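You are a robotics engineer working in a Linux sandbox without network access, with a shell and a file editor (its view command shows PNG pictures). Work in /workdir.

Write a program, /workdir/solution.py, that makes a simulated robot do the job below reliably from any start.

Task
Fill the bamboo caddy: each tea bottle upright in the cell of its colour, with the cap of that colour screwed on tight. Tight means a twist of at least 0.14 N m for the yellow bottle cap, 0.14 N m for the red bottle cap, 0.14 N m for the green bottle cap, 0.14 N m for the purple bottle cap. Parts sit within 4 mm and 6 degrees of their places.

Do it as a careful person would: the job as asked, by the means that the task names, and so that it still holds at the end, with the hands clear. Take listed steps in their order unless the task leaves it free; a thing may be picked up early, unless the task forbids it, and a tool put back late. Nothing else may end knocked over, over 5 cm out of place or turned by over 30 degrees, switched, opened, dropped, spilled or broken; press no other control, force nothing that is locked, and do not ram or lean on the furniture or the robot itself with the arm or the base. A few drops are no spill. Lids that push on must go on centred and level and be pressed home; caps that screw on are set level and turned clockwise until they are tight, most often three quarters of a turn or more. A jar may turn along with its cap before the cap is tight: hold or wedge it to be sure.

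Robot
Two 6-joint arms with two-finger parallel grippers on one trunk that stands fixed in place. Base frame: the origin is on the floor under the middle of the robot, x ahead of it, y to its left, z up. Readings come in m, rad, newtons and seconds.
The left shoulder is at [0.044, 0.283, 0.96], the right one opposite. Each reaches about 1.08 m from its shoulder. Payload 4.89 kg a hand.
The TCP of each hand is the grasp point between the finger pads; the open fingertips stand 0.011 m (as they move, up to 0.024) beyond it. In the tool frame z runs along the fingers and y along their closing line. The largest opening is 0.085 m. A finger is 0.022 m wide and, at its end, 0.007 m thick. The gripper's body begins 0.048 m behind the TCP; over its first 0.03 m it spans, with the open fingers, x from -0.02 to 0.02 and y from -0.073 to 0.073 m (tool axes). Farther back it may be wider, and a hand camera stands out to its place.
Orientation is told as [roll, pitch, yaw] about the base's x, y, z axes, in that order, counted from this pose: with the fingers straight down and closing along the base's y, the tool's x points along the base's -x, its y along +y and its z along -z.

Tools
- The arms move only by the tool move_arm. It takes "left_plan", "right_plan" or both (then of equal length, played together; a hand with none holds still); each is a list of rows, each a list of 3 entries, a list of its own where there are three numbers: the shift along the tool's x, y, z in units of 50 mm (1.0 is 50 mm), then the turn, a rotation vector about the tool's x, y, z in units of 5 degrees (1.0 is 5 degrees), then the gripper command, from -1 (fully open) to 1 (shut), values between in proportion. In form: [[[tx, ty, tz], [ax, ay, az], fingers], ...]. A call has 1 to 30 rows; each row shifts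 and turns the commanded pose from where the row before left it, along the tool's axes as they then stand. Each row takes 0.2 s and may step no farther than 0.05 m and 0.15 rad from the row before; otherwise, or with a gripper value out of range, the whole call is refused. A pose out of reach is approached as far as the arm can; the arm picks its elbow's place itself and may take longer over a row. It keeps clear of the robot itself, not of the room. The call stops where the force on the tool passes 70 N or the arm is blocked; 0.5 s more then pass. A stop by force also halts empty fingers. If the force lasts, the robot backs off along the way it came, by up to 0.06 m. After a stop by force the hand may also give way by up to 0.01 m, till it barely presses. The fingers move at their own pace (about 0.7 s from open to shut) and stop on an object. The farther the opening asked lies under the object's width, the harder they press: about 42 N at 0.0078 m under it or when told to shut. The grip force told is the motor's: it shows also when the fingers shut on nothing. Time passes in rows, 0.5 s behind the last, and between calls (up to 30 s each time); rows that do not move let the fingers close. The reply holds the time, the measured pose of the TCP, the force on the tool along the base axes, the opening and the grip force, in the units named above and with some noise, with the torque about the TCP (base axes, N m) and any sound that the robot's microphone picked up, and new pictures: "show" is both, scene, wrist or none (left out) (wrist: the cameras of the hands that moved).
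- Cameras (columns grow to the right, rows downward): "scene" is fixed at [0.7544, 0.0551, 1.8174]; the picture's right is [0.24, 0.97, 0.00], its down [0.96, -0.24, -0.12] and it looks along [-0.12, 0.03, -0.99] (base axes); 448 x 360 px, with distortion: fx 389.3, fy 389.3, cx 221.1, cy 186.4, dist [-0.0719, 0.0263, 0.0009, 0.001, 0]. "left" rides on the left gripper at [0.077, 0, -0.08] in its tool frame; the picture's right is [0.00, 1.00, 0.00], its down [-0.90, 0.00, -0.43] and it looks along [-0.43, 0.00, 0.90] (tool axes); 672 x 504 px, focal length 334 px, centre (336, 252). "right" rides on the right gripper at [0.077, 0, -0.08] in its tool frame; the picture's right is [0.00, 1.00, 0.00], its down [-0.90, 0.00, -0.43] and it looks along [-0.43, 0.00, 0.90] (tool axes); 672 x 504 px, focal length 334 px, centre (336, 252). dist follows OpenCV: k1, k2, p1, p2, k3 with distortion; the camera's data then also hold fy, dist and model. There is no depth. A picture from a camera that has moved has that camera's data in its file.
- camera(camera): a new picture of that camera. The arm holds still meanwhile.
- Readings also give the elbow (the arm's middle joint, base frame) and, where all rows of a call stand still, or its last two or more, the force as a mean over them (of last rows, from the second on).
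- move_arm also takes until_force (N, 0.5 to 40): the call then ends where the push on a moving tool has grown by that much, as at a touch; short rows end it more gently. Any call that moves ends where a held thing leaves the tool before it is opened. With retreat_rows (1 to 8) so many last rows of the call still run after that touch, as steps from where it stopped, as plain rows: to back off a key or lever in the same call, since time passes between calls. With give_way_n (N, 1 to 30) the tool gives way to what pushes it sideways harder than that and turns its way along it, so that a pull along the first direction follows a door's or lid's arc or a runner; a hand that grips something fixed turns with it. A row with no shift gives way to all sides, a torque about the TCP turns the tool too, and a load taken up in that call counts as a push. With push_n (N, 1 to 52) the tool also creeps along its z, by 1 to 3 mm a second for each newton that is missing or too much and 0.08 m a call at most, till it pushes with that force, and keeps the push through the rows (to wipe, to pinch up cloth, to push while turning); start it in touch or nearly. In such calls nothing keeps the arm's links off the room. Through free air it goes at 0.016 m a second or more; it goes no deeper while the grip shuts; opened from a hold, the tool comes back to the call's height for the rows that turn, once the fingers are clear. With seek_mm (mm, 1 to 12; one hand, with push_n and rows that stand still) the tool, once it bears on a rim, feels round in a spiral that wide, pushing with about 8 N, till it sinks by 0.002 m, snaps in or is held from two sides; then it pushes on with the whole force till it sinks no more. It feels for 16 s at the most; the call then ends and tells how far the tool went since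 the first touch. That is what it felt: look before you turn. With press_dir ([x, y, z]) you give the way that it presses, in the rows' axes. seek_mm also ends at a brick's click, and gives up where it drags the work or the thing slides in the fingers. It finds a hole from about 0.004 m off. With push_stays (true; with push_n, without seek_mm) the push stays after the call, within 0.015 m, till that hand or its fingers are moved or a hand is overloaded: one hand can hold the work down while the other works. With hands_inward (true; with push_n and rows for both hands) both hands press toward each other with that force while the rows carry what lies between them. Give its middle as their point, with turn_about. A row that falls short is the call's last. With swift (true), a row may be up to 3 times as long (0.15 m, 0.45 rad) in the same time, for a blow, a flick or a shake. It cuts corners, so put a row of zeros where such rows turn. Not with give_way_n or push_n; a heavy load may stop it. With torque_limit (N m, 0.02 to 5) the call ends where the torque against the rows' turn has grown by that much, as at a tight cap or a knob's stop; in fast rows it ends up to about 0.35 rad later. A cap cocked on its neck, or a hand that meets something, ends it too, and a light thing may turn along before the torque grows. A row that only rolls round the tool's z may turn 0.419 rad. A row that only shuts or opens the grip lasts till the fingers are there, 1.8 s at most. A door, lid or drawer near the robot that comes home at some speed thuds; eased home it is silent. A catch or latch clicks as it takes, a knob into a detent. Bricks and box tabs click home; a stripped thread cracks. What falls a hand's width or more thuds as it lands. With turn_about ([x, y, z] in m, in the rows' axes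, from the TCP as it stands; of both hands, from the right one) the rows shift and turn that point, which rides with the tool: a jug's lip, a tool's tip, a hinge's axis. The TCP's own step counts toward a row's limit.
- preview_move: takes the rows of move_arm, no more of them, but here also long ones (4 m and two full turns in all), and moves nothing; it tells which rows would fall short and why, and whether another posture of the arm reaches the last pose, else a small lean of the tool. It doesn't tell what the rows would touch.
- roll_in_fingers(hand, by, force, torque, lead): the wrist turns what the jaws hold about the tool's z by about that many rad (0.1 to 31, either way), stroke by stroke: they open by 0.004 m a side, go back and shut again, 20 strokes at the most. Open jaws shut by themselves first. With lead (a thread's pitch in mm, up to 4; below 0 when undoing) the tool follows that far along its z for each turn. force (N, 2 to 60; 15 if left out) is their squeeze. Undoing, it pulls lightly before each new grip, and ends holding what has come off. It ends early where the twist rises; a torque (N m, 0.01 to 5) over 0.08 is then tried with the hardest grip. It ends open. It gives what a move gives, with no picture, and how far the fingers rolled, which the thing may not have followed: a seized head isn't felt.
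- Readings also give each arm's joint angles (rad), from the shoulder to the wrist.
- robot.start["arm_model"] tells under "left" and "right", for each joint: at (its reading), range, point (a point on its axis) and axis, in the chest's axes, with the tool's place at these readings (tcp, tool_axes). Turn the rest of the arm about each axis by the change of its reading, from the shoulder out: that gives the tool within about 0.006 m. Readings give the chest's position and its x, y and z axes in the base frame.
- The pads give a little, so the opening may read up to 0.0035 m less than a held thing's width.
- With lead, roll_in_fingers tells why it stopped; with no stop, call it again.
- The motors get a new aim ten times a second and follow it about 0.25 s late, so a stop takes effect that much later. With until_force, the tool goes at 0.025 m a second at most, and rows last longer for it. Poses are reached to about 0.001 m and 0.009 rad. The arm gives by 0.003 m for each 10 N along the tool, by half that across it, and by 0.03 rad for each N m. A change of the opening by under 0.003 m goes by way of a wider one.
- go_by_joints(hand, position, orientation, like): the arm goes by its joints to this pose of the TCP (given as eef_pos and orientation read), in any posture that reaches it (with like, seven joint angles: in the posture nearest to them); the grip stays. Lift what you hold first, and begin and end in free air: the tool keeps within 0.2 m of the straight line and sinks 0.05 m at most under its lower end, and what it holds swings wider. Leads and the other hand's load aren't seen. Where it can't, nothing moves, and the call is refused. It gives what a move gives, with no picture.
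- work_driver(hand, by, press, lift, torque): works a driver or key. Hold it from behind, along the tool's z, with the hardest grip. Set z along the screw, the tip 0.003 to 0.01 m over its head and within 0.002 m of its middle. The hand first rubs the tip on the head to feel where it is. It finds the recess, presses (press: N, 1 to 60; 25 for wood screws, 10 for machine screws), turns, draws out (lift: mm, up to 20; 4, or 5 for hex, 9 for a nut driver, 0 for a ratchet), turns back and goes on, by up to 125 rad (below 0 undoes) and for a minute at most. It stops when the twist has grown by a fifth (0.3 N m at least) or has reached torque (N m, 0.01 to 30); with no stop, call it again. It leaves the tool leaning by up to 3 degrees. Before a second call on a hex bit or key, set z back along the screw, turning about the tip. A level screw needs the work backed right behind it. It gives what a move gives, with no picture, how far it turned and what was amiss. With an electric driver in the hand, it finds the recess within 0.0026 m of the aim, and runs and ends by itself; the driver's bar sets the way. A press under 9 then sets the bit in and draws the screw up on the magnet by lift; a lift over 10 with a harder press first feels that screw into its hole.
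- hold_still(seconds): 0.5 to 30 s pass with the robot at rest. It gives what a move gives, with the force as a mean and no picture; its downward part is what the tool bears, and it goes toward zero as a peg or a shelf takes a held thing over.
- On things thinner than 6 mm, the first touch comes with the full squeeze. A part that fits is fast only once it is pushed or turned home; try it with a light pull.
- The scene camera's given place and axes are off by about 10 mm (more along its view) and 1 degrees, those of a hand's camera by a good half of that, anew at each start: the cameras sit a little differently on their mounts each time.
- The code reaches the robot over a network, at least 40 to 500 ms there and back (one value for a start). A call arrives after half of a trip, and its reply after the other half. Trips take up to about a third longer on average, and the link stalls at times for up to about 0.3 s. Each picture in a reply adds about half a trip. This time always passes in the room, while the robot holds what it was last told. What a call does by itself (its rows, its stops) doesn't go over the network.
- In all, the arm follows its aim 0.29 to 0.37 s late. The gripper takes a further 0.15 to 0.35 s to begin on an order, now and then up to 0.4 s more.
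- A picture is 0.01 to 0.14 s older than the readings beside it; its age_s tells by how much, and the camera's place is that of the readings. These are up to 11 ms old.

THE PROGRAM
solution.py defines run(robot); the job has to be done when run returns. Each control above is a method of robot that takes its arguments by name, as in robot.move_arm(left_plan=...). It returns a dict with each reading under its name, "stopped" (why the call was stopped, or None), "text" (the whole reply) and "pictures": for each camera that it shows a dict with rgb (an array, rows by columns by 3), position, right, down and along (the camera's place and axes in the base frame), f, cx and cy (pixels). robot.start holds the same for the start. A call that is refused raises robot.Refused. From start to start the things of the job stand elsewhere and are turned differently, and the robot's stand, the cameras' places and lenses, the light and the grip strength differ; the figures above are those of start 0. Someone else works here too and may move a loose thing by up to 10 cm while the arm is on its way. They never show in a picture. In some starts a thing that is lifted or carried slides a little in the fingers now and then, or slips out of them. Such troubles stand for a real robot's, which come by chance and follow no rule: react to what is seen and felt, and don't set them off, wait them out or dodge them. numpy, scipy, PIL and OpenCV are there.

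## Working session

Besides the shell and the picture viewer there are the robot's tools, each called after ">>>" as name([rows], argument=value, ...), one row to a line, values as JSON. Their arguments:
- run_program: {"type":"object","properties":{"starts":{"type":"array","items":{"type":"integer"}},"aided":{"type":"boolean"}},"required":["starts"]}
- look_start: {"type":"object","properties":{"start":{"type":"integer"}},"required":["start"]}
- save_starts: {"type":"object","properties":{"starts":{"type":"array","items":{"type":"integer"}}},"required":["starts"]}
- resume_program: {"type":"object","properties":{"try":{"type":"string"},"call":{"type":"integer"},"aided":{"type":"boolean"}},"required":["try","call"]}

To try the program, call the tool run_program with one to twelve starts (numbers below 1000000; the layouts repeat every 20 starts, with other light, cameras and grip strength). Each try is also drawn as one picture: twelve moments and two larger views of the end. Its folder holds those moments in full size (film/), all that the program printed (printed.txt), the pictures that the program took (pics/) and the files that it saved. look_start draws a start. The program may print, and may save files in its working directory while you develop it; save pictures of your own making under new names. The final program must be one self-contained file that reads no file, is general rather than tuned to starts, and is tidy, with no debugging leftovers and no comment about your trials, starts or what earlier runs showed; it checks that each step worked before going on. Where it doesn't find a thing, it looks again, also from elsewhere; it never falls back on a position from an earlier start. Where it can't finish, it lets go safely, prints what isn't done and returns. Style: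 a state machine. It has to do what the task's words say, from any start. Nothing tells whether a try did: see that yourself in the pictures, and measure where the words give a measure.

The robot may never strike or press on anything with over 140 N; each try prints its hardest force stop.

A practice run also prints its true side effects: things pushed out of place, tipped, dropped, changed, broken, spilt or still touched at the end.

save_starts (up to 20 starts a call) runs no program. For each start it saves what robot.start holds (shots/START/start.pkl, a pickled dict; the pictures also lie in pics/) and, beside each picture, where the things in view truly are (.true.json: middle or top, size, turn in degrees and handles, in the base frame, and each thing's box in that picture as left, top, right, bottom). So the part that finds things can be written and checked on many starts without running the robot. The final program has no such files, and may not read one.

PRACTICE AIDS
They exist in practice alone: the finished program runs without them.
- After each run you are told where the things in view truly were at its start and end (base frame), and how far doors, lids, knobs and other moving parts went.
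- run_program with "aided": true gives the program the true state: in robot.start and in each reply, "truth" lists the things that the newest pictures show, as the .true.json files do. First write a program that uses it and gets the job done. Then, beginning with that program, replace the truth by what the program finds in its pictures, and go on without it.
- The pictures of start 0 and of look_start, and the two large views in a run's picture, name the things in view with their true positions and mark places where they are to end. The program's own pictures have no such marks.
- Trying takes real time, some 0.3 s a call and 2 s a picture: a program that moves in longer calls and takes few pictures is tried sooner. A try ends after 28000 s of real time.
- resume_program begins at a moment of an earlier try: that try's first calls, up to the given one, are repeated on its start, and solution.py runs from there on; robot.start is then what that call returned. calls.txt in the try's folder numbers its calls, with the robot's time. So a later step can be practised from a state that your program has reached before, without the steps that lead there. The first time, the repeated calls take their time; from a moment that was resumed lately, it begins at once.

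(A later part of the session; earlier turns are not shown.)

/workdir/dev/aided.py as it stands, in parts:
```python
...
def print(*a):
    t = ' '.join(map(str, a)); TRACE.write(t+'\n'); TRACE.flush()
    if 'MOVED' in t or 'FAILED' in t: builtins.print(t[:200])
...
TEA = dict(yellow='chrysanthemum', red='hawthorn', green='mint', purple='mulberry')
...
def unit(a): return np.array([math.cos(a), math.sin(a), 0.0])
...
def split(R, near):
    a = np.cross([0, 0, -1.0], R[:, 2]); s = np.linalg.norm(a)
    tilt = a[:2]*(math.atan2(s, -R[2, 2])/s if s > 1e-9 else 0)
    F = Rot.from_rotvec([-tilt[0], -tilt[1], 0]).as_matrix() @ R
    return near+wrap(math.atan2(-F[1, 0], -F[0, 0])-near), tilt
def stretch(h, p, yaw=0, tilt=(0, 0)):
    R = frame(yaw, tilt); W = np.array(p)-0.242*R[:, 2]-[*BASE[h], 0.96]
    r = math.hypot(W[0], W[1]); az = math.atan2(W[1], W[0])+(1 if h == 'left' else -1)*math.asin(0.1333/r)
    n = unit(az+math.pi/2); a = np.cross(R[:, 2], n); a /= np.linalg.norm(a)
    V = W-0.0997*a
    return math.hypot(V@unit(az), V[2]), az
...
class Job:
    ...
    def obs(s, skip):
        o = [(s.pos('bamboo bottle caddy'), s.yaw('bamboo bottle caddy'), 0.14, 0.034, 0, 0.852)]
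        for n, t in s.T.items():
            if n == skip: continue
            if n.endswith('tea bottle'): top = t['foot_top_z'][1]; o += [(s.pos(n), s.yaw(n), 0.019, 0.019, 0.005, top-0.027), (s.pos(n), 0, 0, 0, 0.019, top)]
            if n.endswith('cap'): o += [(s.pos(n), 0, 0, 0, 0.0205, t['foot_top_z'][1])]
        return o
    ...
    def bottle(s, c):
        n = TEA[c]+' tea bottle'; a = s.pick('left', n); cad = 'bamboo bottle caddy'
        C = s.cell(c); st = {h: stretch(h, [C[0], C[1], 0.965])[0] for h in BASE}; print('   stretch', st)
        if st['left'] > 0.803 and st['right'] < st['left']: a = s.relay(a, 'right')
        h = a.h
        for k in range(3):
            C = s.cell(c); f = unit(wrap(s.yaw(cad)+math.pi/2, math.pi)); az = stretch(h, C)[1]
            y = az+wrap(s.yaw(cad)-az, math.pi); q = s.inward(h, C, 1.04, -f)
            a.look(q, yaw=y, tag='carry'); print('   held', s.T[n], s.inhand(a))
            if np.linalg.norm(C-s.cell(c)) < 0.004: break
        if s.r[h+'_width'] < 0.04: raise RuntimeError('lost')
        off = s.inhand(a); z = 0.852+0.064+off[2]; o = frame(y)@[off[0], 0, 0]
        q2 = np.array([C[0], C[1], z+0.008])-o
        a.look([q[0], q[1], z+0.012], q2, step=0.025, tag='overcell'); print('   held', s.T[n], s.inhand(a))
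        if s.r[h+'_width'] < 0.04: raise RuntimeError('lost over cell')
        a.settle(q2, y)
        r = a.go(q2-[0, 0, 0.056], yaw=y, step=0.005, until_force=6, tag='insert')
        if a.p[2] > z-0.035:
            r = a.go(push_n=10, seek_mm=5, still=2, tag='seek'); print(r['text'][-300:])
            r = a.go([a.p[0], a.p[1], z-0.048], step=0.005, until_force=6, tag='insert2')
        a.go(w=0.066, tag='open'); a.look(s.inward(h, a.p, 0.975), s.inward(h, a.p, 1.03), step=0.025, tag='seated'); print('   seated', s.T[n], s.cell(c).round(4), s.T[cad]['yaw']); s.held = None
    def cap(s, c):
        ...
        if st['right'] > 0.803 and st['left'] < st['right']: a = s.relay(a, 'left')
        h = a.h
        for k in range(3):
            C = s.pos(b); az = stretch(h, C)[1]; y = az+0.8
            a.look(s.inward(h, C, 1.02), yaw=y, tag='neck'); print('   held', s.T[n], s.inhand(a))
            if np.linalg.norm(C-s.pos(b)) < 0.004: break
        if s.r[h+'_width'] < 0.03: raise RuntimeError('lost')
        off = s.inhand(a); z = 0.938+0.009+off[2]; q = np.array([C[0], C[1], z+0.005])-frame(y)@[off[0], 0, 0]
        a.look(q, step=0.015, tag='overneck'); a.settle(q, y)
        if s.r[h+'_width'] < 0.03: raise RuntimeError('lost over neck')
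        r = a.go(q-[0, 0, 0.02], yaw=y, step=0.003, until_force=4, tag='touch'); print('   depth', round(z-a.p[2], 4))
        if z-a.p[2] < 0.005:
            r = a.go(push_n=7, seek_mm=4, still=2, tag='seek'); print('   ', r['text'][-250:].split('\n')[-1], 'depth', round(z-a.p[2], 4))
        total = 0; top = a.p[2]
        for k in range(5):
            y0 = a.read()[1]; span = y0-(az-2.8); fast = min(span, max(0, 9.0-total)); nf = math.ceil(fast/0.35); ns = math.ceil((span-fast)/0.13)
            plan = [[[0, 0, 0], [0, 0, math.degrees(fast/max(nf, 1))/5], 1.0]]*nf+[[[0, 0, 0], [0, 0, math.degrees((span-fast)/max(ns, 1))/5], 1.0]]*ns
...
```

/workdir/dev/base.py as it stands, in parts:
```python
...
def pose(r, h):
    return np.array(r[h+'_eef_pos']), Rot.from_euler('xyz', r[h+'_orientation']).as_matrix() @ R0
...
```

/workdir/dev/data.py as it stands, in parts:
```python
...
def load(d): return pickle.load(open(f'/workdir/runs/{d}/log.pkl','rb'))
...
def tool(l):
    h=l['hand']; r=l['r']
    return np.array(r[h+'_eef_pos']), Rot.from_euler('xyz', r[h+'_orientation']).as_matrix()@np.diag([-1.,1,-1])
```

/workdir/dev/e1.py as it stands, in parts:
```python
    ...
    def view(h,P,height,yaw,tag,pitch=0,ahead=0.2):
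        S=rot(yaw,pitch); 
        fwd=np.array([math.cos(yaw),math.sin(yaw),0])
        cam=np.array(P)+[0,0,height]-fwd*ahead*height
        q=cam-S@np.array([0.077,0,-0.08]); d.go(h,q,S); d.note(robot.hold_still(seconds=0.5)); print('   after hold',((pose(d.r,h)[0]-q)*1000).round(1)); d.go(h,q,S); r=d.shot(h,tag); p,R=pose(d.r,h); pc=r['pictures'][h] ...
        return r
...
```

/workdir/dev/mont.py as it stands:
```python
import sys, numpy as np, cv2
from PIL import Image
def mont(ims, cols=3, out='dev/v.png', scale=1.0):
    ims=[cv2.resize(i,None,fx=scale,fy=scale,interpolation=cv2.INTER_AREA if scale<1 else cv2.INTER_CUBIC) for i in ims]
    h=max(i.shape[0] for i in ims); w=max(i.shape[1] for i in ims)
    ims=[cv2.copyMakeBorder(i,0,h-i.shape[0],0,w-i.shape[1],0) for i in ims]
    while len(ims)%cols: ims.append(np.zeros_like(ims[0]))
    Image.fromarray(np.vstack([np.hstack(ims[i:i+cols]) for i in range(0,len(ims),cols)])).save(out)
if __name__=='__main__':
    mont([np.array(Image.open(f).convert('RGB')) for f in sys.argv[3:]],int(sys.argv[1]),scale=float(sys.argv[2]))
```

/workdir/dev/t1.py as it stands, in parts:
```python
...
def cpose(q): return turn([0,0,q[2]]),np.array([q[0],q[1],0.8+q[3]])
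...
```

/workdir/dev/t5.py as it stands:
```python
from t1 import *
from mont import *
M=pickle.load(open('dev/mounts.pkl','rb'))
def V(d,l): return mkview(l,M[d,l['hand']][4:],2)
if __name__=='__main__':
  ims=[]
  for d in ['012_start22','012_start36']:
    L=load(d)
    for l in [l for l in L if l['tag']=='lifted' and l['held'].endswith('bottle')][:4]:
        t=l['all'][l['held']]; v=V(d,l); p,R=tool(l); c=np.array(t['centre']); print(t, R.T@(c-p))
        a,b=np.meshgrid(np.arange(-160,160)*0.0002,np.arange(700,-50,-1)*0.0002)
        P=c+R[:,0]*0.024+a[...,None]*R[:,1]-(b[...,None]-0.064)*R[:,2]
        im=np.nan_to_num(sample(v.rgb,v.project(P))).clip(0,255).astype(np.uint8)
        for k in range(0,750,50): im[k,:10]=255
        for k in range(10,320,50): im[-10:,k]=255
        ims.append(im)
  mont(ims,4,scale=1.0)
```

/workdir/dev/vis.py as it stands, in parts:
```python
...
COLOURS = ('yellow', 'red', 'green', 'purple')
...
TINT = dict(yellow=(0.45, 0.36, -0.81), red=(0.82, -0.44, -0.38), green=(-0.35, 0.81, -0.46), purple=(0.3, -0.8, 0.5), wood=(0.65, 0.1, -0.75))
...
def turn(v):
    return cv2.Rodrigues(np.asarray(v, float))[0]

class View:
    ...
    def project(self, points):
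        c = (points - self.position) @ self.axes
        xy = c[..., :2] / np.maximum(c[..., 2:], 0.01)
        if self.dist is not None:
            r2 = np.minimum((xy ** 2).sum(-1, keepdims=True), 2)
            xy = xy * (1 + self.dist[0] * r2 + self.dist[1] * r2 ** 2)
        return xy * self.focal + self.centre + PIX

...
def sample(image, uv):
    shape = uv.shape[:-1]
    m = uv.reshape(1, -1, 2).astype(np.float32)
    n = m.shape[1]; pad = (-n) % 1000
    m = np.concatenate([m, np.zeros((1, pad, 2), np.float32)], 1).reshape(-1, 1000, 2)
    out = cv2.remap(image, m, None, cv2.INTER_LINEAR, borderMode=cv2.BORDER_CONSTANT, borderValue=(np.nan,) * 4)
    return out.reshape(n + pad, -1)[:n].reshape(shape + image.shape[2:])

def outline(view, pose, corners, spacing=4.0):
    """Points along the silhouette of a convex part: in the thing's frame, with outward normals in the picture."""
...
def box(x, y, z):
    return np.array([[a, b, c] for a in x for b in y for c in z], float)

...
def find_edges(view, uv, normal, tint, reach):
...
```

View /workdir/dev/v.png

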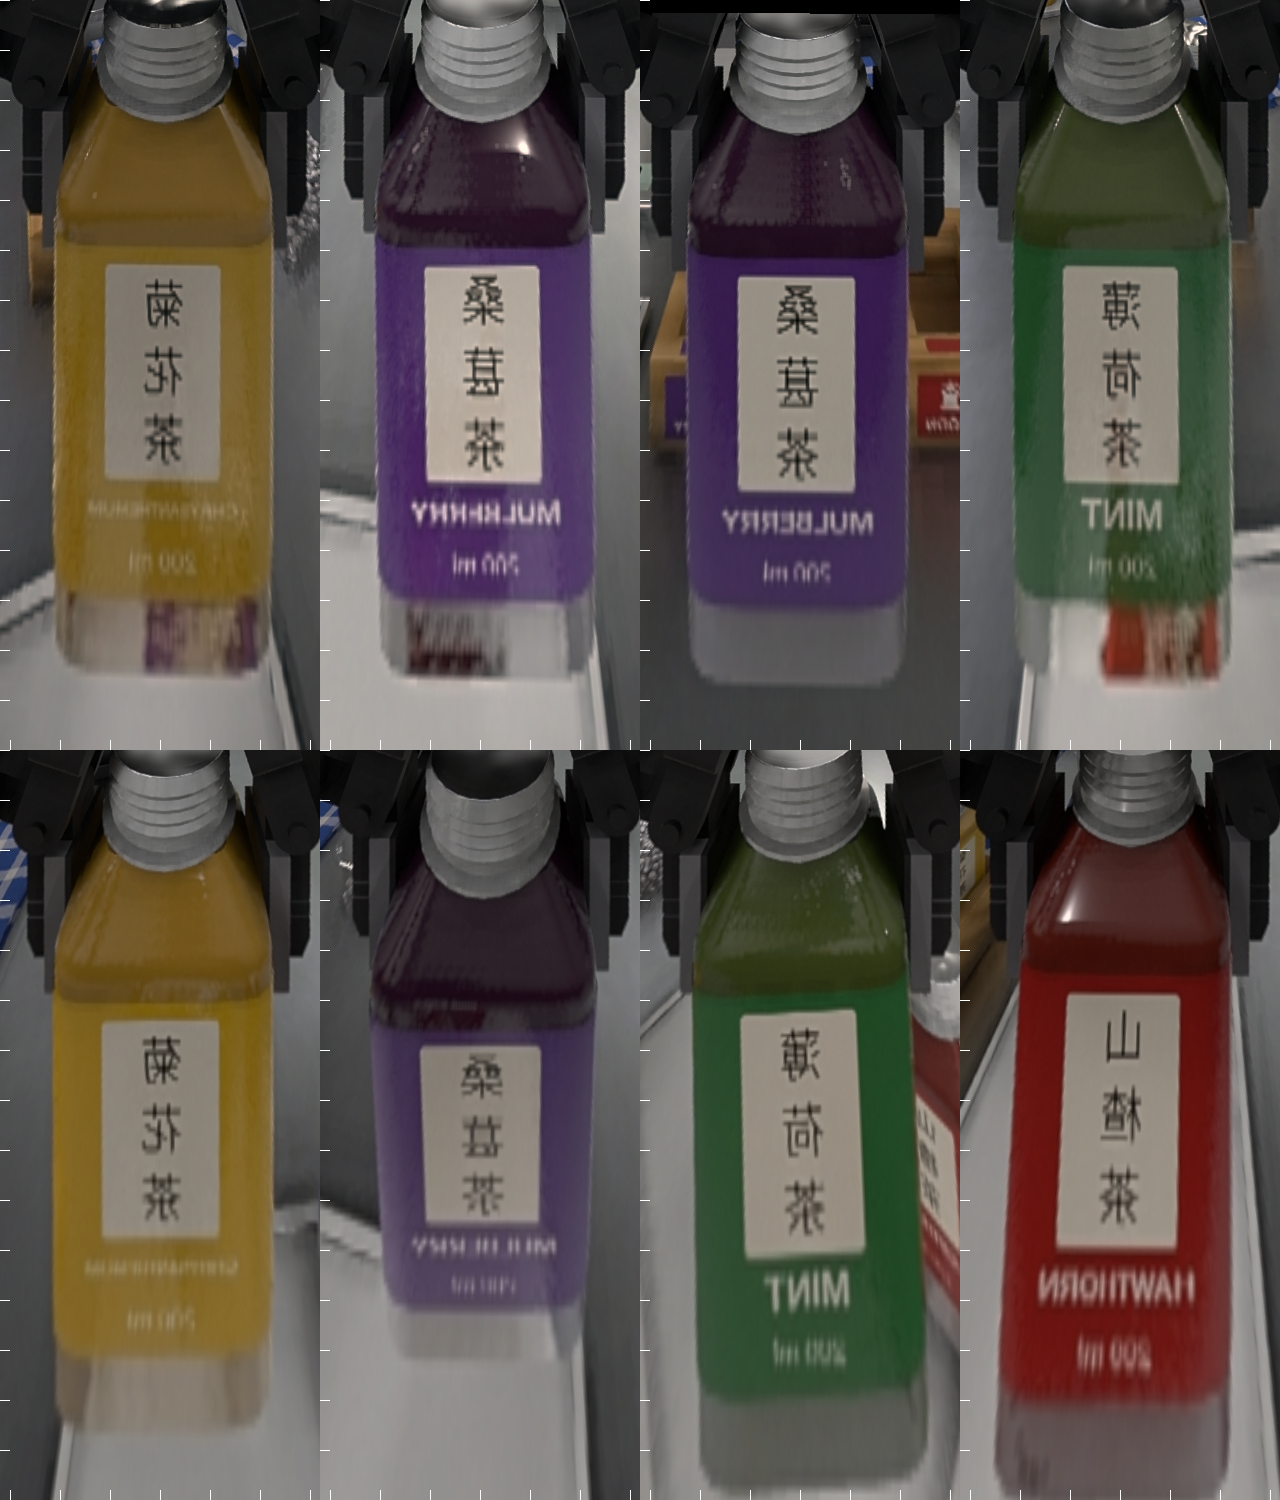

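```bash
cd /workdir && cat >> dev/vis.py <<'EOF'

def ring(radius, z, half=0.0, n=32):
    a = (np.arange(n) + 0.5) * 2 * math.pi / n
    c, s = np.cos(a), np.sin(a)
    return np.c_[radius * c + half * np.sign(c), radius * s + half * np.sign(s), np.full(n, z)]

def depth_in(polygon, uv):
    """How far each pixel lies inside a convex polygon (negative outside)."""
    side = np.roll(polygon, -1, 0) - polygon
    normal = np.c_[side[:, 1], -side[:, 0]] / (np.linalg.norm(side, axis=1, keepdims=True) + 1e-9)
    return ((polygon * normal).sum(1) - uv @ normal.T).min(1)

B = dict(hw=0.024, rc=0.005, z0=0.020, z1=0.094, rs=0.017, zs=0.108, rf=0.018, zf=0.109, rn=0.017, lw=0.0115, l0=0.044, l1=0.087)
def bottle_parts(B):
    body = np.vstack([ring(B['rc'], B['z0'], B['hw'] - B['rc']), ring(B['rc'], B['z1'], B['hw'] - B['rc']), ring(B['rs'], B['zs'])])
    neck = np.vstack([ring(B['rf'], B['zf']), ring(B['rn'], 0.128)])
    panels = [box((0.024,), (-B['lw'], B['lw']), (B['l0'], B['l1'])) @ turn([0, 0, k * math.pi / 2]).T for k in range(4)]
    return [body, neck] + panels
BT = dict(yellow=(0.5, 0.3, -0.8), red=(0.8, -0.45, -0.4), green=(-0.25, 0.8, -0.6), purple=(0.38, -0.87, 0.36))
def bottle_edges(view, pose, colour):
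    parts = bottle_parts(B)
    tint = np.array(BT[colour])
    at = lambda x: view.project(x @ pose[0].T + pose[1])
    xb, nb, hb = outline(view, pose, parts[0], 3)
    xn, nn, hn = outline(view, pose, parts[1], 3)
    kb, kn = depth_in(hn, at(xb)) < -2, depth_in(hb, at(xn)) > 2
    out = [(xb[kb], nb[kb], 0), (xn[kn], -nn[kn], 1)]
    eye = (view.position - pose[1]) @ pose[0]
    for k, p in enumerate(parts[2:]):
        d = eye - p.mean(0)
        if d @ [math.cos(k * math.pi / 2), math.sin(k * math.pi / 2), 0] > 0.15 * np.linalg.norm(d):
            x, n, _ = outline(view, pose, p, 3)
            out.append((x, -n, 2 + k))
    X = np.vstack([o[0] for o in out])
    return X, np.vstack([o[1] for o in out]), np.tile(tint, (len(X), 1)), np.concatenate([np.full(len(o[0]), o[2]) for o in out])

C = dict(r0=0.0205, r1=0.0205, r2=0.019, z0=0.0, z1=0.0165, z2=0.018)
def cap_parts(C):
    return [np.vstack([ring(C['r0'], C['z0'], n=48), ring(C['r1'], C['z1'], n=48), ring(C['r2'], C['z2'], n=48)])]
def cap_edges(view, pose, colour):
    x, n, _ = outline(view, pose, cap_parts(C)[0], 3)
    return x, n, np.tile(TINT[colour], (len(x), 1)), np.zeros(len(x), int)

def fit(views, pose, edges, sigma, pivot, reaches=(8, 5, 3, 2), frame=np.eye(3), floor=4):
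    def posed(x):
        R = turn(frame @ x[3:]) @ pose[0]
        return R, pose[1] + frame @ x[:3] + (pose[0] - R) @ pivot
    x = np.zeros(6); sigma = np.array(sigma)
    for reach in reaches:
        E = []
        for v in views:
            p = posed(x); X, N, T, K = edges(v, p); uv = v.project(X @ p[0].T + p[1])
            o, s = find_edges(v, uv, N, T, reach); k = s > floor
            E.append((v, X[k], N[k], (uv + o[:, None] * N)[k], K[k], np.isfinite(s).sum()))
        def res(x):
            p = posed(x)
            return np.concatenate([((v.project(X @ p[0].T + p[1]) - Q) * N).sum(1) for v, X, N, Q, K, n in E])
        for i in range(4):
            r = res(x); J = np.stack([(res(x + d) - r) / 1e-4 for d in np.eye(6) * 1e-4], 1)
            w = 0.25 / (1 + (r / (reach / 4)) ** 2)
            x = x - np.linalg.solve(J.T @ (J * w[:, None]) + np.diag(sigma ** -2), J.T @ (w * r) + x / sigma ** 2)
    r = res(x)
    return posed(x), (np.abs(r) < 1).sum() / max(1, sum(e[5] for e in E)), E, r
EOF
cat > dev/t6.py <<'EOF'
from t5 import *
import collections
INV={v+' tea bottle':k for k,v in TEA.items()}
def items(kind):
  for d in RUNS:
    L=load(d)
    for i,l in enumerate(L):
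        if l['tag'] not in ('hover','lifted','carry','overcell','see','neck','overneck'): continue
        if l['tag'] in ('see','hover'):
            nxt=next((m for m in L[i:] if m['tag']=='lifted'),None); n=nxt['held']
        else: n=l['held']
        if not n.endswith(kind): continue
        t=l['all'][n]; p,R=tool(l)
        if l['tag'] not in ('see','hover') and l['r'][l['hand']+'_width']<0.03: continue
        yield d,i,l,n,t
def tpose(t,h): return turn([0,0,math.radians(t['yaw'])]),np.array(t['centre'])-[0,0,h]
def tune(kind,D,parts,edges,half,tags,reg):
  I=[(V(d,l),d,i,l,n,t) for d,i,l,n,t in items(kind) if t['tilt']<=1 and l['tag'] in tags]; names=list(D); print(len(I))
  for it in range(4):
    H=np.zeros((len(names),)*2); g=np.zeros(len(names)); err=collections.defaultdict(list); meds=[]
    for v,d,i,l,n,t in I:
        c=INV.get(n) or n.split()[0]; p0=tpose(t,half); piv=np.array([0,0,half])
        p,q,E,r=fit([v],p0,lambda v,p:edges(v,p,c),[.003,.003,.003 if l['held'] else 0.0005,.03,.03,.05],piv,reaches=(5,3,2))
        e=tool(l)[1].T@(p[1]+p[0]@piv-t['centre'])*1000; err[l['tag']].append(np.r_[e,math.degrees(math.acos(min(1,p[0][2,2]))),q]); meds.append(np.median(abs(r)))
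        _,X,N,Q,K,_=E[0]
        def res(x):
            R=turn(x[3:6])@p[0]; T=p[1]+x[:3]+(p[0]-R)@piv; P=parts({k:D[k]+x[6+j] for j,k in enumerate(names)}); o=np.zeros(len(Q))
            for k in set(K):
                uv=v.project(P[k]@R.T+T); o[K==k]=depth_in(uv[cv2.convexHull(uv.astype(np.float32),returnPoints=False)[:,0]],Q[K==k])
            return o
        m=6+len(names); r0=res(np.zeros(m)); J=np.stack([(res(np.eye(m)[j]*5e-5)-r0)/5e-5 for j in range(m)],1)
        w=0.25/(1+(r0/0.5)**2); A=J.T@(J*w[:,None]); b=J.T@(w*r0); s=1/np.array([.0005,.0005,.0005,.01,.01,.02])**2; A[:6,:6]+=np.diag(s)
        b[:6]+=s*np.r_[p[1]+p[0]@piv-t['centre'],Rot.from_matrix(p[0]@p0[0].T).as_rotvec()]
        S=np.linalg.solve(A[:6,:6],np.c_[A[:6,6:],b[:6]]); H+=A[6:,6:]-A[6:,:6]@S[:,:-1]; g+=b[6:]-A[6:,:6]@S[:,-1]
    H+=np.eye(len(names))*reg; s=-np.linalg.solve(H,g)
    print('med',np.mean(meds))
    if it in (0,3):
      for k,e in err.items(): e=np.array(e); print('  ',k,len(e),'mean',e.mean(0),'sd',e.std(0),'max',abs(e).max(0)[:4],'minq',e[:,4].min().round(2))
    for k,x in zip(names,s): D[k]+=x
    print({k:round(float(x)*1000,2) for k,x in D.items()})
if __name__=='__main__':
  if sys.argv[1]=='b': tune('bottle',B,bottle_parts,bottle_edges,0.064,('see','hover','lifted','carry'),1e7)
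  else: tune('cap',C,cap_parts,cap_edges,0.009,('see','hover','lifted','neck'),1e7)
EOF
(time python dev/t6.py b) 2>&1 | tail -30 & python dev/t6.py c > dev/c.txt 2>&1; wait; cat dev/c.txt
```

```text
144
med 0.5949590962332842
   see 38 mean [-0.01  0.04  0.08  0.72  0.57] sd [0.41 0.3  0.04 0.56 0.07] max [1.2  0.61 0.16 2.35] minq 0.4
   hover 38 mean [ 0.37 -0.08  0.18  0.55  0.72] sd [0.34 0.4  0.06 0.15 0.05] max [0.85 0.86 0.27 0.87] minq 0.6
   lifted 37 mean [ 0.02 -0.05  0.3   0.43  0.52] sd [0.41 0.43 0.56 0.27 0.04] max [1.04 1.06 1.99 1.4 ] minq 0.41
   carry 31 mean [ 0.2  -0.15  0.13  0.48  0.54] sd [0.54 0.46 0.57 0.27 0.03] max [1.15 1.2  1.2  1.1 ] minq 0.46
{'hw': 23.78, 'rc': 5.58, 'z0': 19.18, 'z1': 94.5, 'rs': 17.0, 'zs': 108.0, 'rf': 18.71, 'zf': 109.59, 'rn': 17.1, 'lw': 11.61, 'l0': 43.35, 'l1': 86.6}
med 0.3236361132505057
{'hw': 23.69, 'rc': 5.65, 'z0': 18.82, 'z1': 94.68, 'rs': 17.0, 'zs': 108.0, 'rf': 18.99, 'zf': 109.89, 'rn': 17.1, 'lw': 11.63, 'l0': 43.16, 'l1': 86.52}
med 0.19052189209549578
{'hw': 23.65, 'rc': 5.6, 'z0': 18.68, 'z1': 94.91, 'rs': 17.0, 'zs': 108.0, 'rf': 19.08, 'zf': 110.02, 'rn': 17.09, 'lw': 11.64, 'l0': 43.13, 'l1': 86.5}
med 0.17061125069282485
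   see 38 mean [-0.2   0.02  0.04  0.74  0.91] sd [0.78 0.33 0.03 0.66 0.04] max [2.24 0.63 0.11 2.65] minq 0.82
   hover 38 mean [ 0.22 -0.07  0.05  0.19  0.94] sd [0.37 0.4  0.08 0.1  0.05] max [0.7  1.   0.19 0.4 ] minq 0.82
   lifted 37 mean [ 0.01 -0.07 -0.09  0.38  0.79] sd [0.45 0.49 0.44 0.22 0.02] max [1.28 1.01 0.98 1.07] minq 0.74
   carry 31 mean [ 0.16  0.06 -0.19  0.41  0.79] sd [0.41 0.48 0.41 0.23 0.02] max [0.96 0.88 0.94 0.95] minq 0.73
{'hw': 23.62, 'rc': 5.53, 'z0': 18.6, 'z1': 95.11, 'rs': 17.0, 'zs': 108.0, 'rf': 19.12, 'zf': 110.07, 'rn': 17.09, 'lw': 11.64, 'l0': 43.13, 'l1': 86.51}

real	0m30.138s
user	0m28.762s
sys	0m0.957s
176
med 0.2877748997960907
   see 47 mean [0.27 0.1  0.07 0.39 0.75] sd [0.44 0.41 0.01 0.08 0.09] max [0.93 0.86 0.1  0.59] minq 0.57
   hover 47 mean [-0.53  0.04  0.37  0.63  0.95] sd [0.52 0.48 0.09 0.26 0.07] max [1.77 1.06 0.58 1.18] minq 0.55
   lifted 44 mean [-1.12 -0.13  0.8   0.49  0.82] sd [0.49 0.46 0.51 0.18 0.05] max [1.99 1.08 2.39 0.86] minq 0.68
   neck 38 mean [-1.15  0.01  0.86  0.47  0.81] sd [0.62 0.39 0.48 0.23 0.07] max [2.94 0.88 2.19 1.31] minq 0.56
{'r0': 20.27, 'r1': 20.17, 'r2': 19.06, 'z0': 0.57, 'z1': 16.9, 'z2': 18.11}
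med 0.18417762007280467
{'r0': 20.24, 'r1': 20.08, 'r2': 19.13, 'z0': 0.65, 'z1': 17.0, 'z2': 18.14}
med 0.18582866660972364
{'r0': 20.23, 'r1': 20.04, 'r2': 19.22, 'z0': 0.68, 'z1': 17.05, 'z2': 18.1}
med 0.1894339541275177
   see 47 mean [0.01 0.09 0.03 0.37 0.81] sd [0.45 0.42 0.02 0.11 0.07] max [1.05 0.83 0.05 0.58] minq 0.69
   hover 47 mean [ 0.15  0.05 -0.05  0.25  0.98] sd [0.52 0.48 0.13 0.13 0.04] max [1.12 1.   0.39 0.7 ] minq 0.77
   lifted 44 mean [-0.07 -0.12  0.05  0.36  0.85] sd [0.47 0.45 0.47 0.18 0.04] max [1.1  1.08 1.44 0.72] minq 0.71
   neck 38 mean [-0.1   0.01  0.11  0.43  0.84] sd [0.61 0.4  0.46 0.23 0.06] max [1.88 0.92 1.42 1.18] minq 0.62
{'r0': 20.23, 'r1': 20.01, 'r2': 19.31, 'z0': 0.69, 'z1': 17.05, 'z2': 18.03}
```

```bash
cd /workdir && sed -i "s/^B = dict(.*/B = dict(hw=0.0236, rc=0.0055, z0=0.0186, z1=0.0951, rs=0.017, zs=0.108, rf=0.0191, zf=0.11, rn=0.0171, lw=0.01164, l0=0.0431, l1=0.0865)/; s/^C = dict(.*/C = dict(r0=0.0202, r1=0.020, r2=0.0193, z0=0.0007, z1=0.017, z2=0.018)/" dev/vis.py && cat > dev/t7.py <<'EOF'
from t6 import *
acc=collections.defaultdict(list)
def hsv(a):
    a=a[~np.isnan(a).any(1)]
    if not len(a): return np.zeros((0,3))
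    h=cv2.cvtColor(a[None].astype(np.float32)/255,cv2.COLOR_RGB2HSV)[0]; h[:,0]=(h[:,0]+30)%360-30; return h
for kind,edges,half in (('bottle',bottle_edges,0.064),('cap',cap_edges,0.009)):
  for d,i,l,n,t in items(kind):
    if l['tag'] not in ('see','hover','lifted') or t['tilt']>1: continue
    v=V(d,l); c=INV.get(n) or n.split()[0]; p=tpose(t,half); X,N,T,K=edges(v,p,c); uv=v.project(X@p[0].T+p[1])-3.5*N
    if kind=='cap': acc[c,'cap'].append(hsv(sample(v.rgb,uv)))
    else:
        k=(X[:,2]>0.094); acc[c,'tea'].append(hsv(sample(v.rgb,uv[k]))); acc[c,'label'].append(hsv(sample(v.rgb,uv[~k&(K>1)])))
for d in RUNS:
    for l in load(d)[1:9]:
        v=V(d,l); p=cpose(M[d,l['hand']]); at=lambda X: hsv(sample(v.rgb,v.project(np.array(X)@p[0].T+p[1])))
        acc['wood','top'].append(at([[x,0.03,0.052] for x in np.arange(-.13,.13,.005)]+[[x,y,0.052] for x in (-0.068,0,.068) for y in np.arange(-.02,.02,.004)]))
        acc['wood','in'].append(at([[x+0.068*(i-1.5),y,0.052] for i in range(4) for x in np.arange(-.02,.021,.01) for y in np.arange(-.02,.021,.01)]))
        for i,c in enumerate(COLOURS): acc[c,'strip'].append(at([[x+0.068*(i-1.5),-0.0301,0.052] for x in np.arange(-.018,.019,.004)]))
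for k,a in sorted(acc.items()):
    m=np.array([np.median(x,0) for x in a if len(x)>3]); a=np.vstack(a); P=lambda x:np.percentile(x,[2,10,50,90,98])
    print(f'{k[0]:7s}{k[1]:6s}','H',P(a[:,0]).round(),'per-pic',m[:,0].min().round(),m[:,0].max().round(),'S',P(a[:,1]),'V',(P(a[:,2])*255).round())
EOF
python dev/t7.py
```

```text
Traceback (most recent call last):
  File "/workdir/dev/t7.py", line 13, in <module>
    k=(X[:,2]>0.094); acc[c,'tea'].append(hsv(sample(v.rgb,uv[k]))); acc[c,'label'].append(hsv(sample(v.rgb,uv[~k&(K>1)])))
                                                                                               ~~~~~~^^^^^^^^^^^^^^^^^^^^
  File "/workdir/dev/vis.py", line 50, in sample
    out = cv2.remap(image, m, None, cv2.INTER_LINEAR, borderMode=cv2.BORDER_CONSTANT, borderValue=(np.nan,) * 4)
cv2.error: OpenCV(4.12.0) /io/opencv/modules/imgproc/src/imgwarp.cpp:1703: error: (-215:Assertion failed) !_map1.empty() in function 'remap'
```

```bash
cd /workdir && sed -i "s/n = m.shape\[1\]; pad = (-n) % 1000/n = m.shape[1]; pad = 1000 - n % 1000/" dev/vis.py && python dev/t7.py
```

```text
green  cap    H [118. 122. 126. 129. 131.] per-pic 124.0 129.0 S [0.22 0.31 0.42 0.48 0.58] V [27. 41. 65. 90. 97.]
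green  label  H [ 59.  80. 120. 128. 130.] per-pic 83.0 129.0 S [0.1  0.15 0.37 0.57 0.59] V [ 52.  58.  70. 100. 133.]
green  strip  H [112. 117. 124. 127. 128.] per-pic 111.0 128.0 S [0.39 0.4  0.42 0.44 0.45] V [ 64.  73.  86.  99. 103.]
green  tea    H [ 48.  63.  75.  83. 111.] per-pic 70.0 80.0 S [0.04 0.19 0.41 0.63 0.74] V [ 3. 17. 59. 74. 90.]
purple cap    H [266. 268. 271. 273. 275.] per-pic 269.0 273.0 S [0.25 0.34 0.49 0.56 0.64] V [ 32.  44.  71. 102. 108.]
purple label  H [-23. 269. 273. 298. 324.] per-pic -10.0 297.0 S [0.09 0.13 0.38 0.62 0.65] V [ 47.  56.  78. 109. 135.]
purple strip  H [269. 270. 272. 277. 281.] per-pic 270.0 281.0 S [0.42 0.46 0.48 0.51 0.52] V [ 75.  80.  92. 106. 115.]
purple tea    H [-28.  -8. 312. 322. 328.] per-pic 21.0 319.0 S [0.02 0.07 0.25 0.57 0.67] V [  2.  11.  44.  65. 105.]
red    cap    H [-0.  1.  2.  3.  4.] per-pic 1.0 3.0 S [0.41 0.52 0.67 0.74 0.81] V [ 36.  58.  90. 123. 140.]
red    label  H [1. 2. 3. 6. 8.] per-pic 2.0 5.0 S [0.26 0.34 0.57 0.87 0.89] V [ 70.  78.  93. 131. 156.]
red    strip  H [1. 1. 2. 3. 5.] per-pic 1.0 6.0 S [0.66 0.67 0.69 0.71 0.71] V [ 96. 103. 119. 138. 150.]
red    tea    H [-5.  2.  6. 14. 29.] per-pic 4.0 9.0 S [0.06 0.28 0.56 0.82 0.88] V [  4.  22.  71.  90. 104.]
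wood   in     H [26. 29. 32. 33. 34.] per-pic 30.0 33.0 S [0.54 0.58 0.66 0.77 0.86] V [ 27.  36.  54.  91. 112.]
wood   top    H [31. 32. 33. 33. 34.] per-pic 32.0 33.0 S [0.5  0.52 0.54 0.58 0.59] V [ 97. 109. 126. 150. 164.]
yellow cap    H [39. 41. 42. 44. 44.] per-pic 41.0 44.0 S [0.51 0.64 0.76 0.81 0.85] V [ 43.  73. 112. 158. 177.]
yellow label  H [32. 37. 41. 43. 44.] per-pic 35.0 43.0 S [0.27 0.38 0.65 0.8  0.86] V [ 69.  89. 123. 138. 157.]
yellow strip  H [41. 42. 43. 43. 44.] per-pic 41.0 44.0 S [0.71 0.74 0.76 0.78 0.79] V [130. 139. 156. 178. 191.]
yellow tea    H [30. 35. 38. 40. 42.] per-pic 37.0 39.0 S [0.1  0.41 0.67 0.83 0.89] V [ 11.  39. 105. 131. 143.]
```

```bash
cd /workdir && cat > dev/t8.py <<'EOF'
import json,math,numpy as np,os
os.chdir('/tmp'); import sys; sys.path.insert(0,'/workdir/dev')
from aided import stretch,unit
import builtins
for s in range(20):
    T={}
    for c in ('scene','left','right'):
        for t in json.load(open(f'/workdir/shots/{s}/pics/000_{c}.true.json'))['things']: T[t['name']]=t
    t=T['bamboo bottle caddy']; o=''
    for i in range(4):
        C=np.array(t['centre'])+unit(math.radians(t['yaw']))*0.068*(i-1.5)
        o+=' %.3f/%.3f'%tuple(stretch(h,[C[0],C[1],0.968])[0] for h in ('left','right'))
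    b=max(stretch('left',[*t['centre'][:2],0.975])[0] for n,t in T.items() if n.endswith('bottle')); c=max(stretch('right',[*t['centre'][:2],0.86])[0] for n,t in T.items() if n.endswith('cap'))
    builtins.print(s,t['centre'][:2],t['yaw'],o,'b %.3f c %.3f'%(b,c),len(T))
EOF
python dev/t8.py
```

```text
0 [0.768, 0.039] -116.0  0.739/0.860 0.736/0.803 0.739/0.747 0.747/0.693 b 0.691 c 0.664 11
1 [0.615, -0.031] -126.0  0.654/0.709 0.652/0.648 0.655/0.588 0.665/0.530 b 0.607 c 0.601 13
2 [0.825, 0.063] -89.0  0.738/0.889 0.762/0.851 0.790/0.817 0.823/0.787 b 0.696 c 0.691 11
3 [0.729, 0.025] -88.0  0.664/0.792 0.694/0.754 0.729/0.720 0.768/0.690 b 0.670 c 0.581 12
4 [0.747, 0.037] -133.0  0.749/0.853 0.729/0.789 0.713/0.726 0.703/0.663 b 0.717 c 0.718 11
5 [0.744, 0.076] -48.0  0.612/0.772 0.671/0.773 0.731/0.780 0.792/0.792 b 0.681 c 0.666 11
6 [0.772, 0.065] -72.0  0.665/0.825 0.707/0.802 0.752/0.783 0.800/0.770 b 0.720 c 0.651 10
7 [0.688, 0.006] -98.0  0.652/0.762 0.674/0.716 0.702/0.673 0.734/0.633 b 0.620 c 0.613 12
8 [0.801, 0.057] -99.0  0.734/0.879 0.748/0.833 0.767/0.790 0.791/0.749 b 0.711 c 0.663 10
9 [0.766, 0.088] -84.0  0.669/0.853 0.698/0.817 0.731/0.784 0.769/0.756 b 0.724 c 0.692 11
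10 [0.843, -0.047] -89.0  0.793/0.843 0.823/0.812 0.858/0.785 0.896/0.762 b 0.782 c 0.655 11
11 [0.719, 0.042] -96.0  0.662/0.805 0.682/0.759 0.708/0.717 0.739/0.678 b 0.648 c 0.674 11
12 [0.783, 0.071] -77.0  0.679/0.844 0.716/0.816 0.756/0.793 0.800/0.774 b 0.682 c 0.687 12
13 [0.801, -0.026] -94.0  0.756/0.827 0.781/0.788 0.811/0.754 0.844/0.723 b 0.738 c 0.647 11
14 [0.767, -0.096] -95.0  0.759/0.764 0.789/0.728 0.823/0.696 0.860/0.669 b 0.683 c 0.603 13
15 [0.688, 0.014] 65.0  0.703/0.617 0.689/0.671 0.680/0.726 0.677/0.784 b 0.678 c 0.616 13
16 [0.709, 0.105] -85.0  0.615/0.825 0.643/0.785 0.676/0.749 0.713/0.716 b 0.617 c 0.595 13
17 [0.702, 0.014] -87.0  0.644/0.764 0.677/0.726 0.714/0.693 0.755/0.664 b 0.686 c 0.585 10
18 [0.616, 0.096] -67.0  0.514/0.732 0.561/0.705 0.611/0.683 0.665/0.667 b 0.567 c 0.517 14
19 [0.832, 0.086] -88.0  0.736/0.906 0.759/0.869 0.787/0.835 0.819/0.804 b 0.702 c 0.774 11
```

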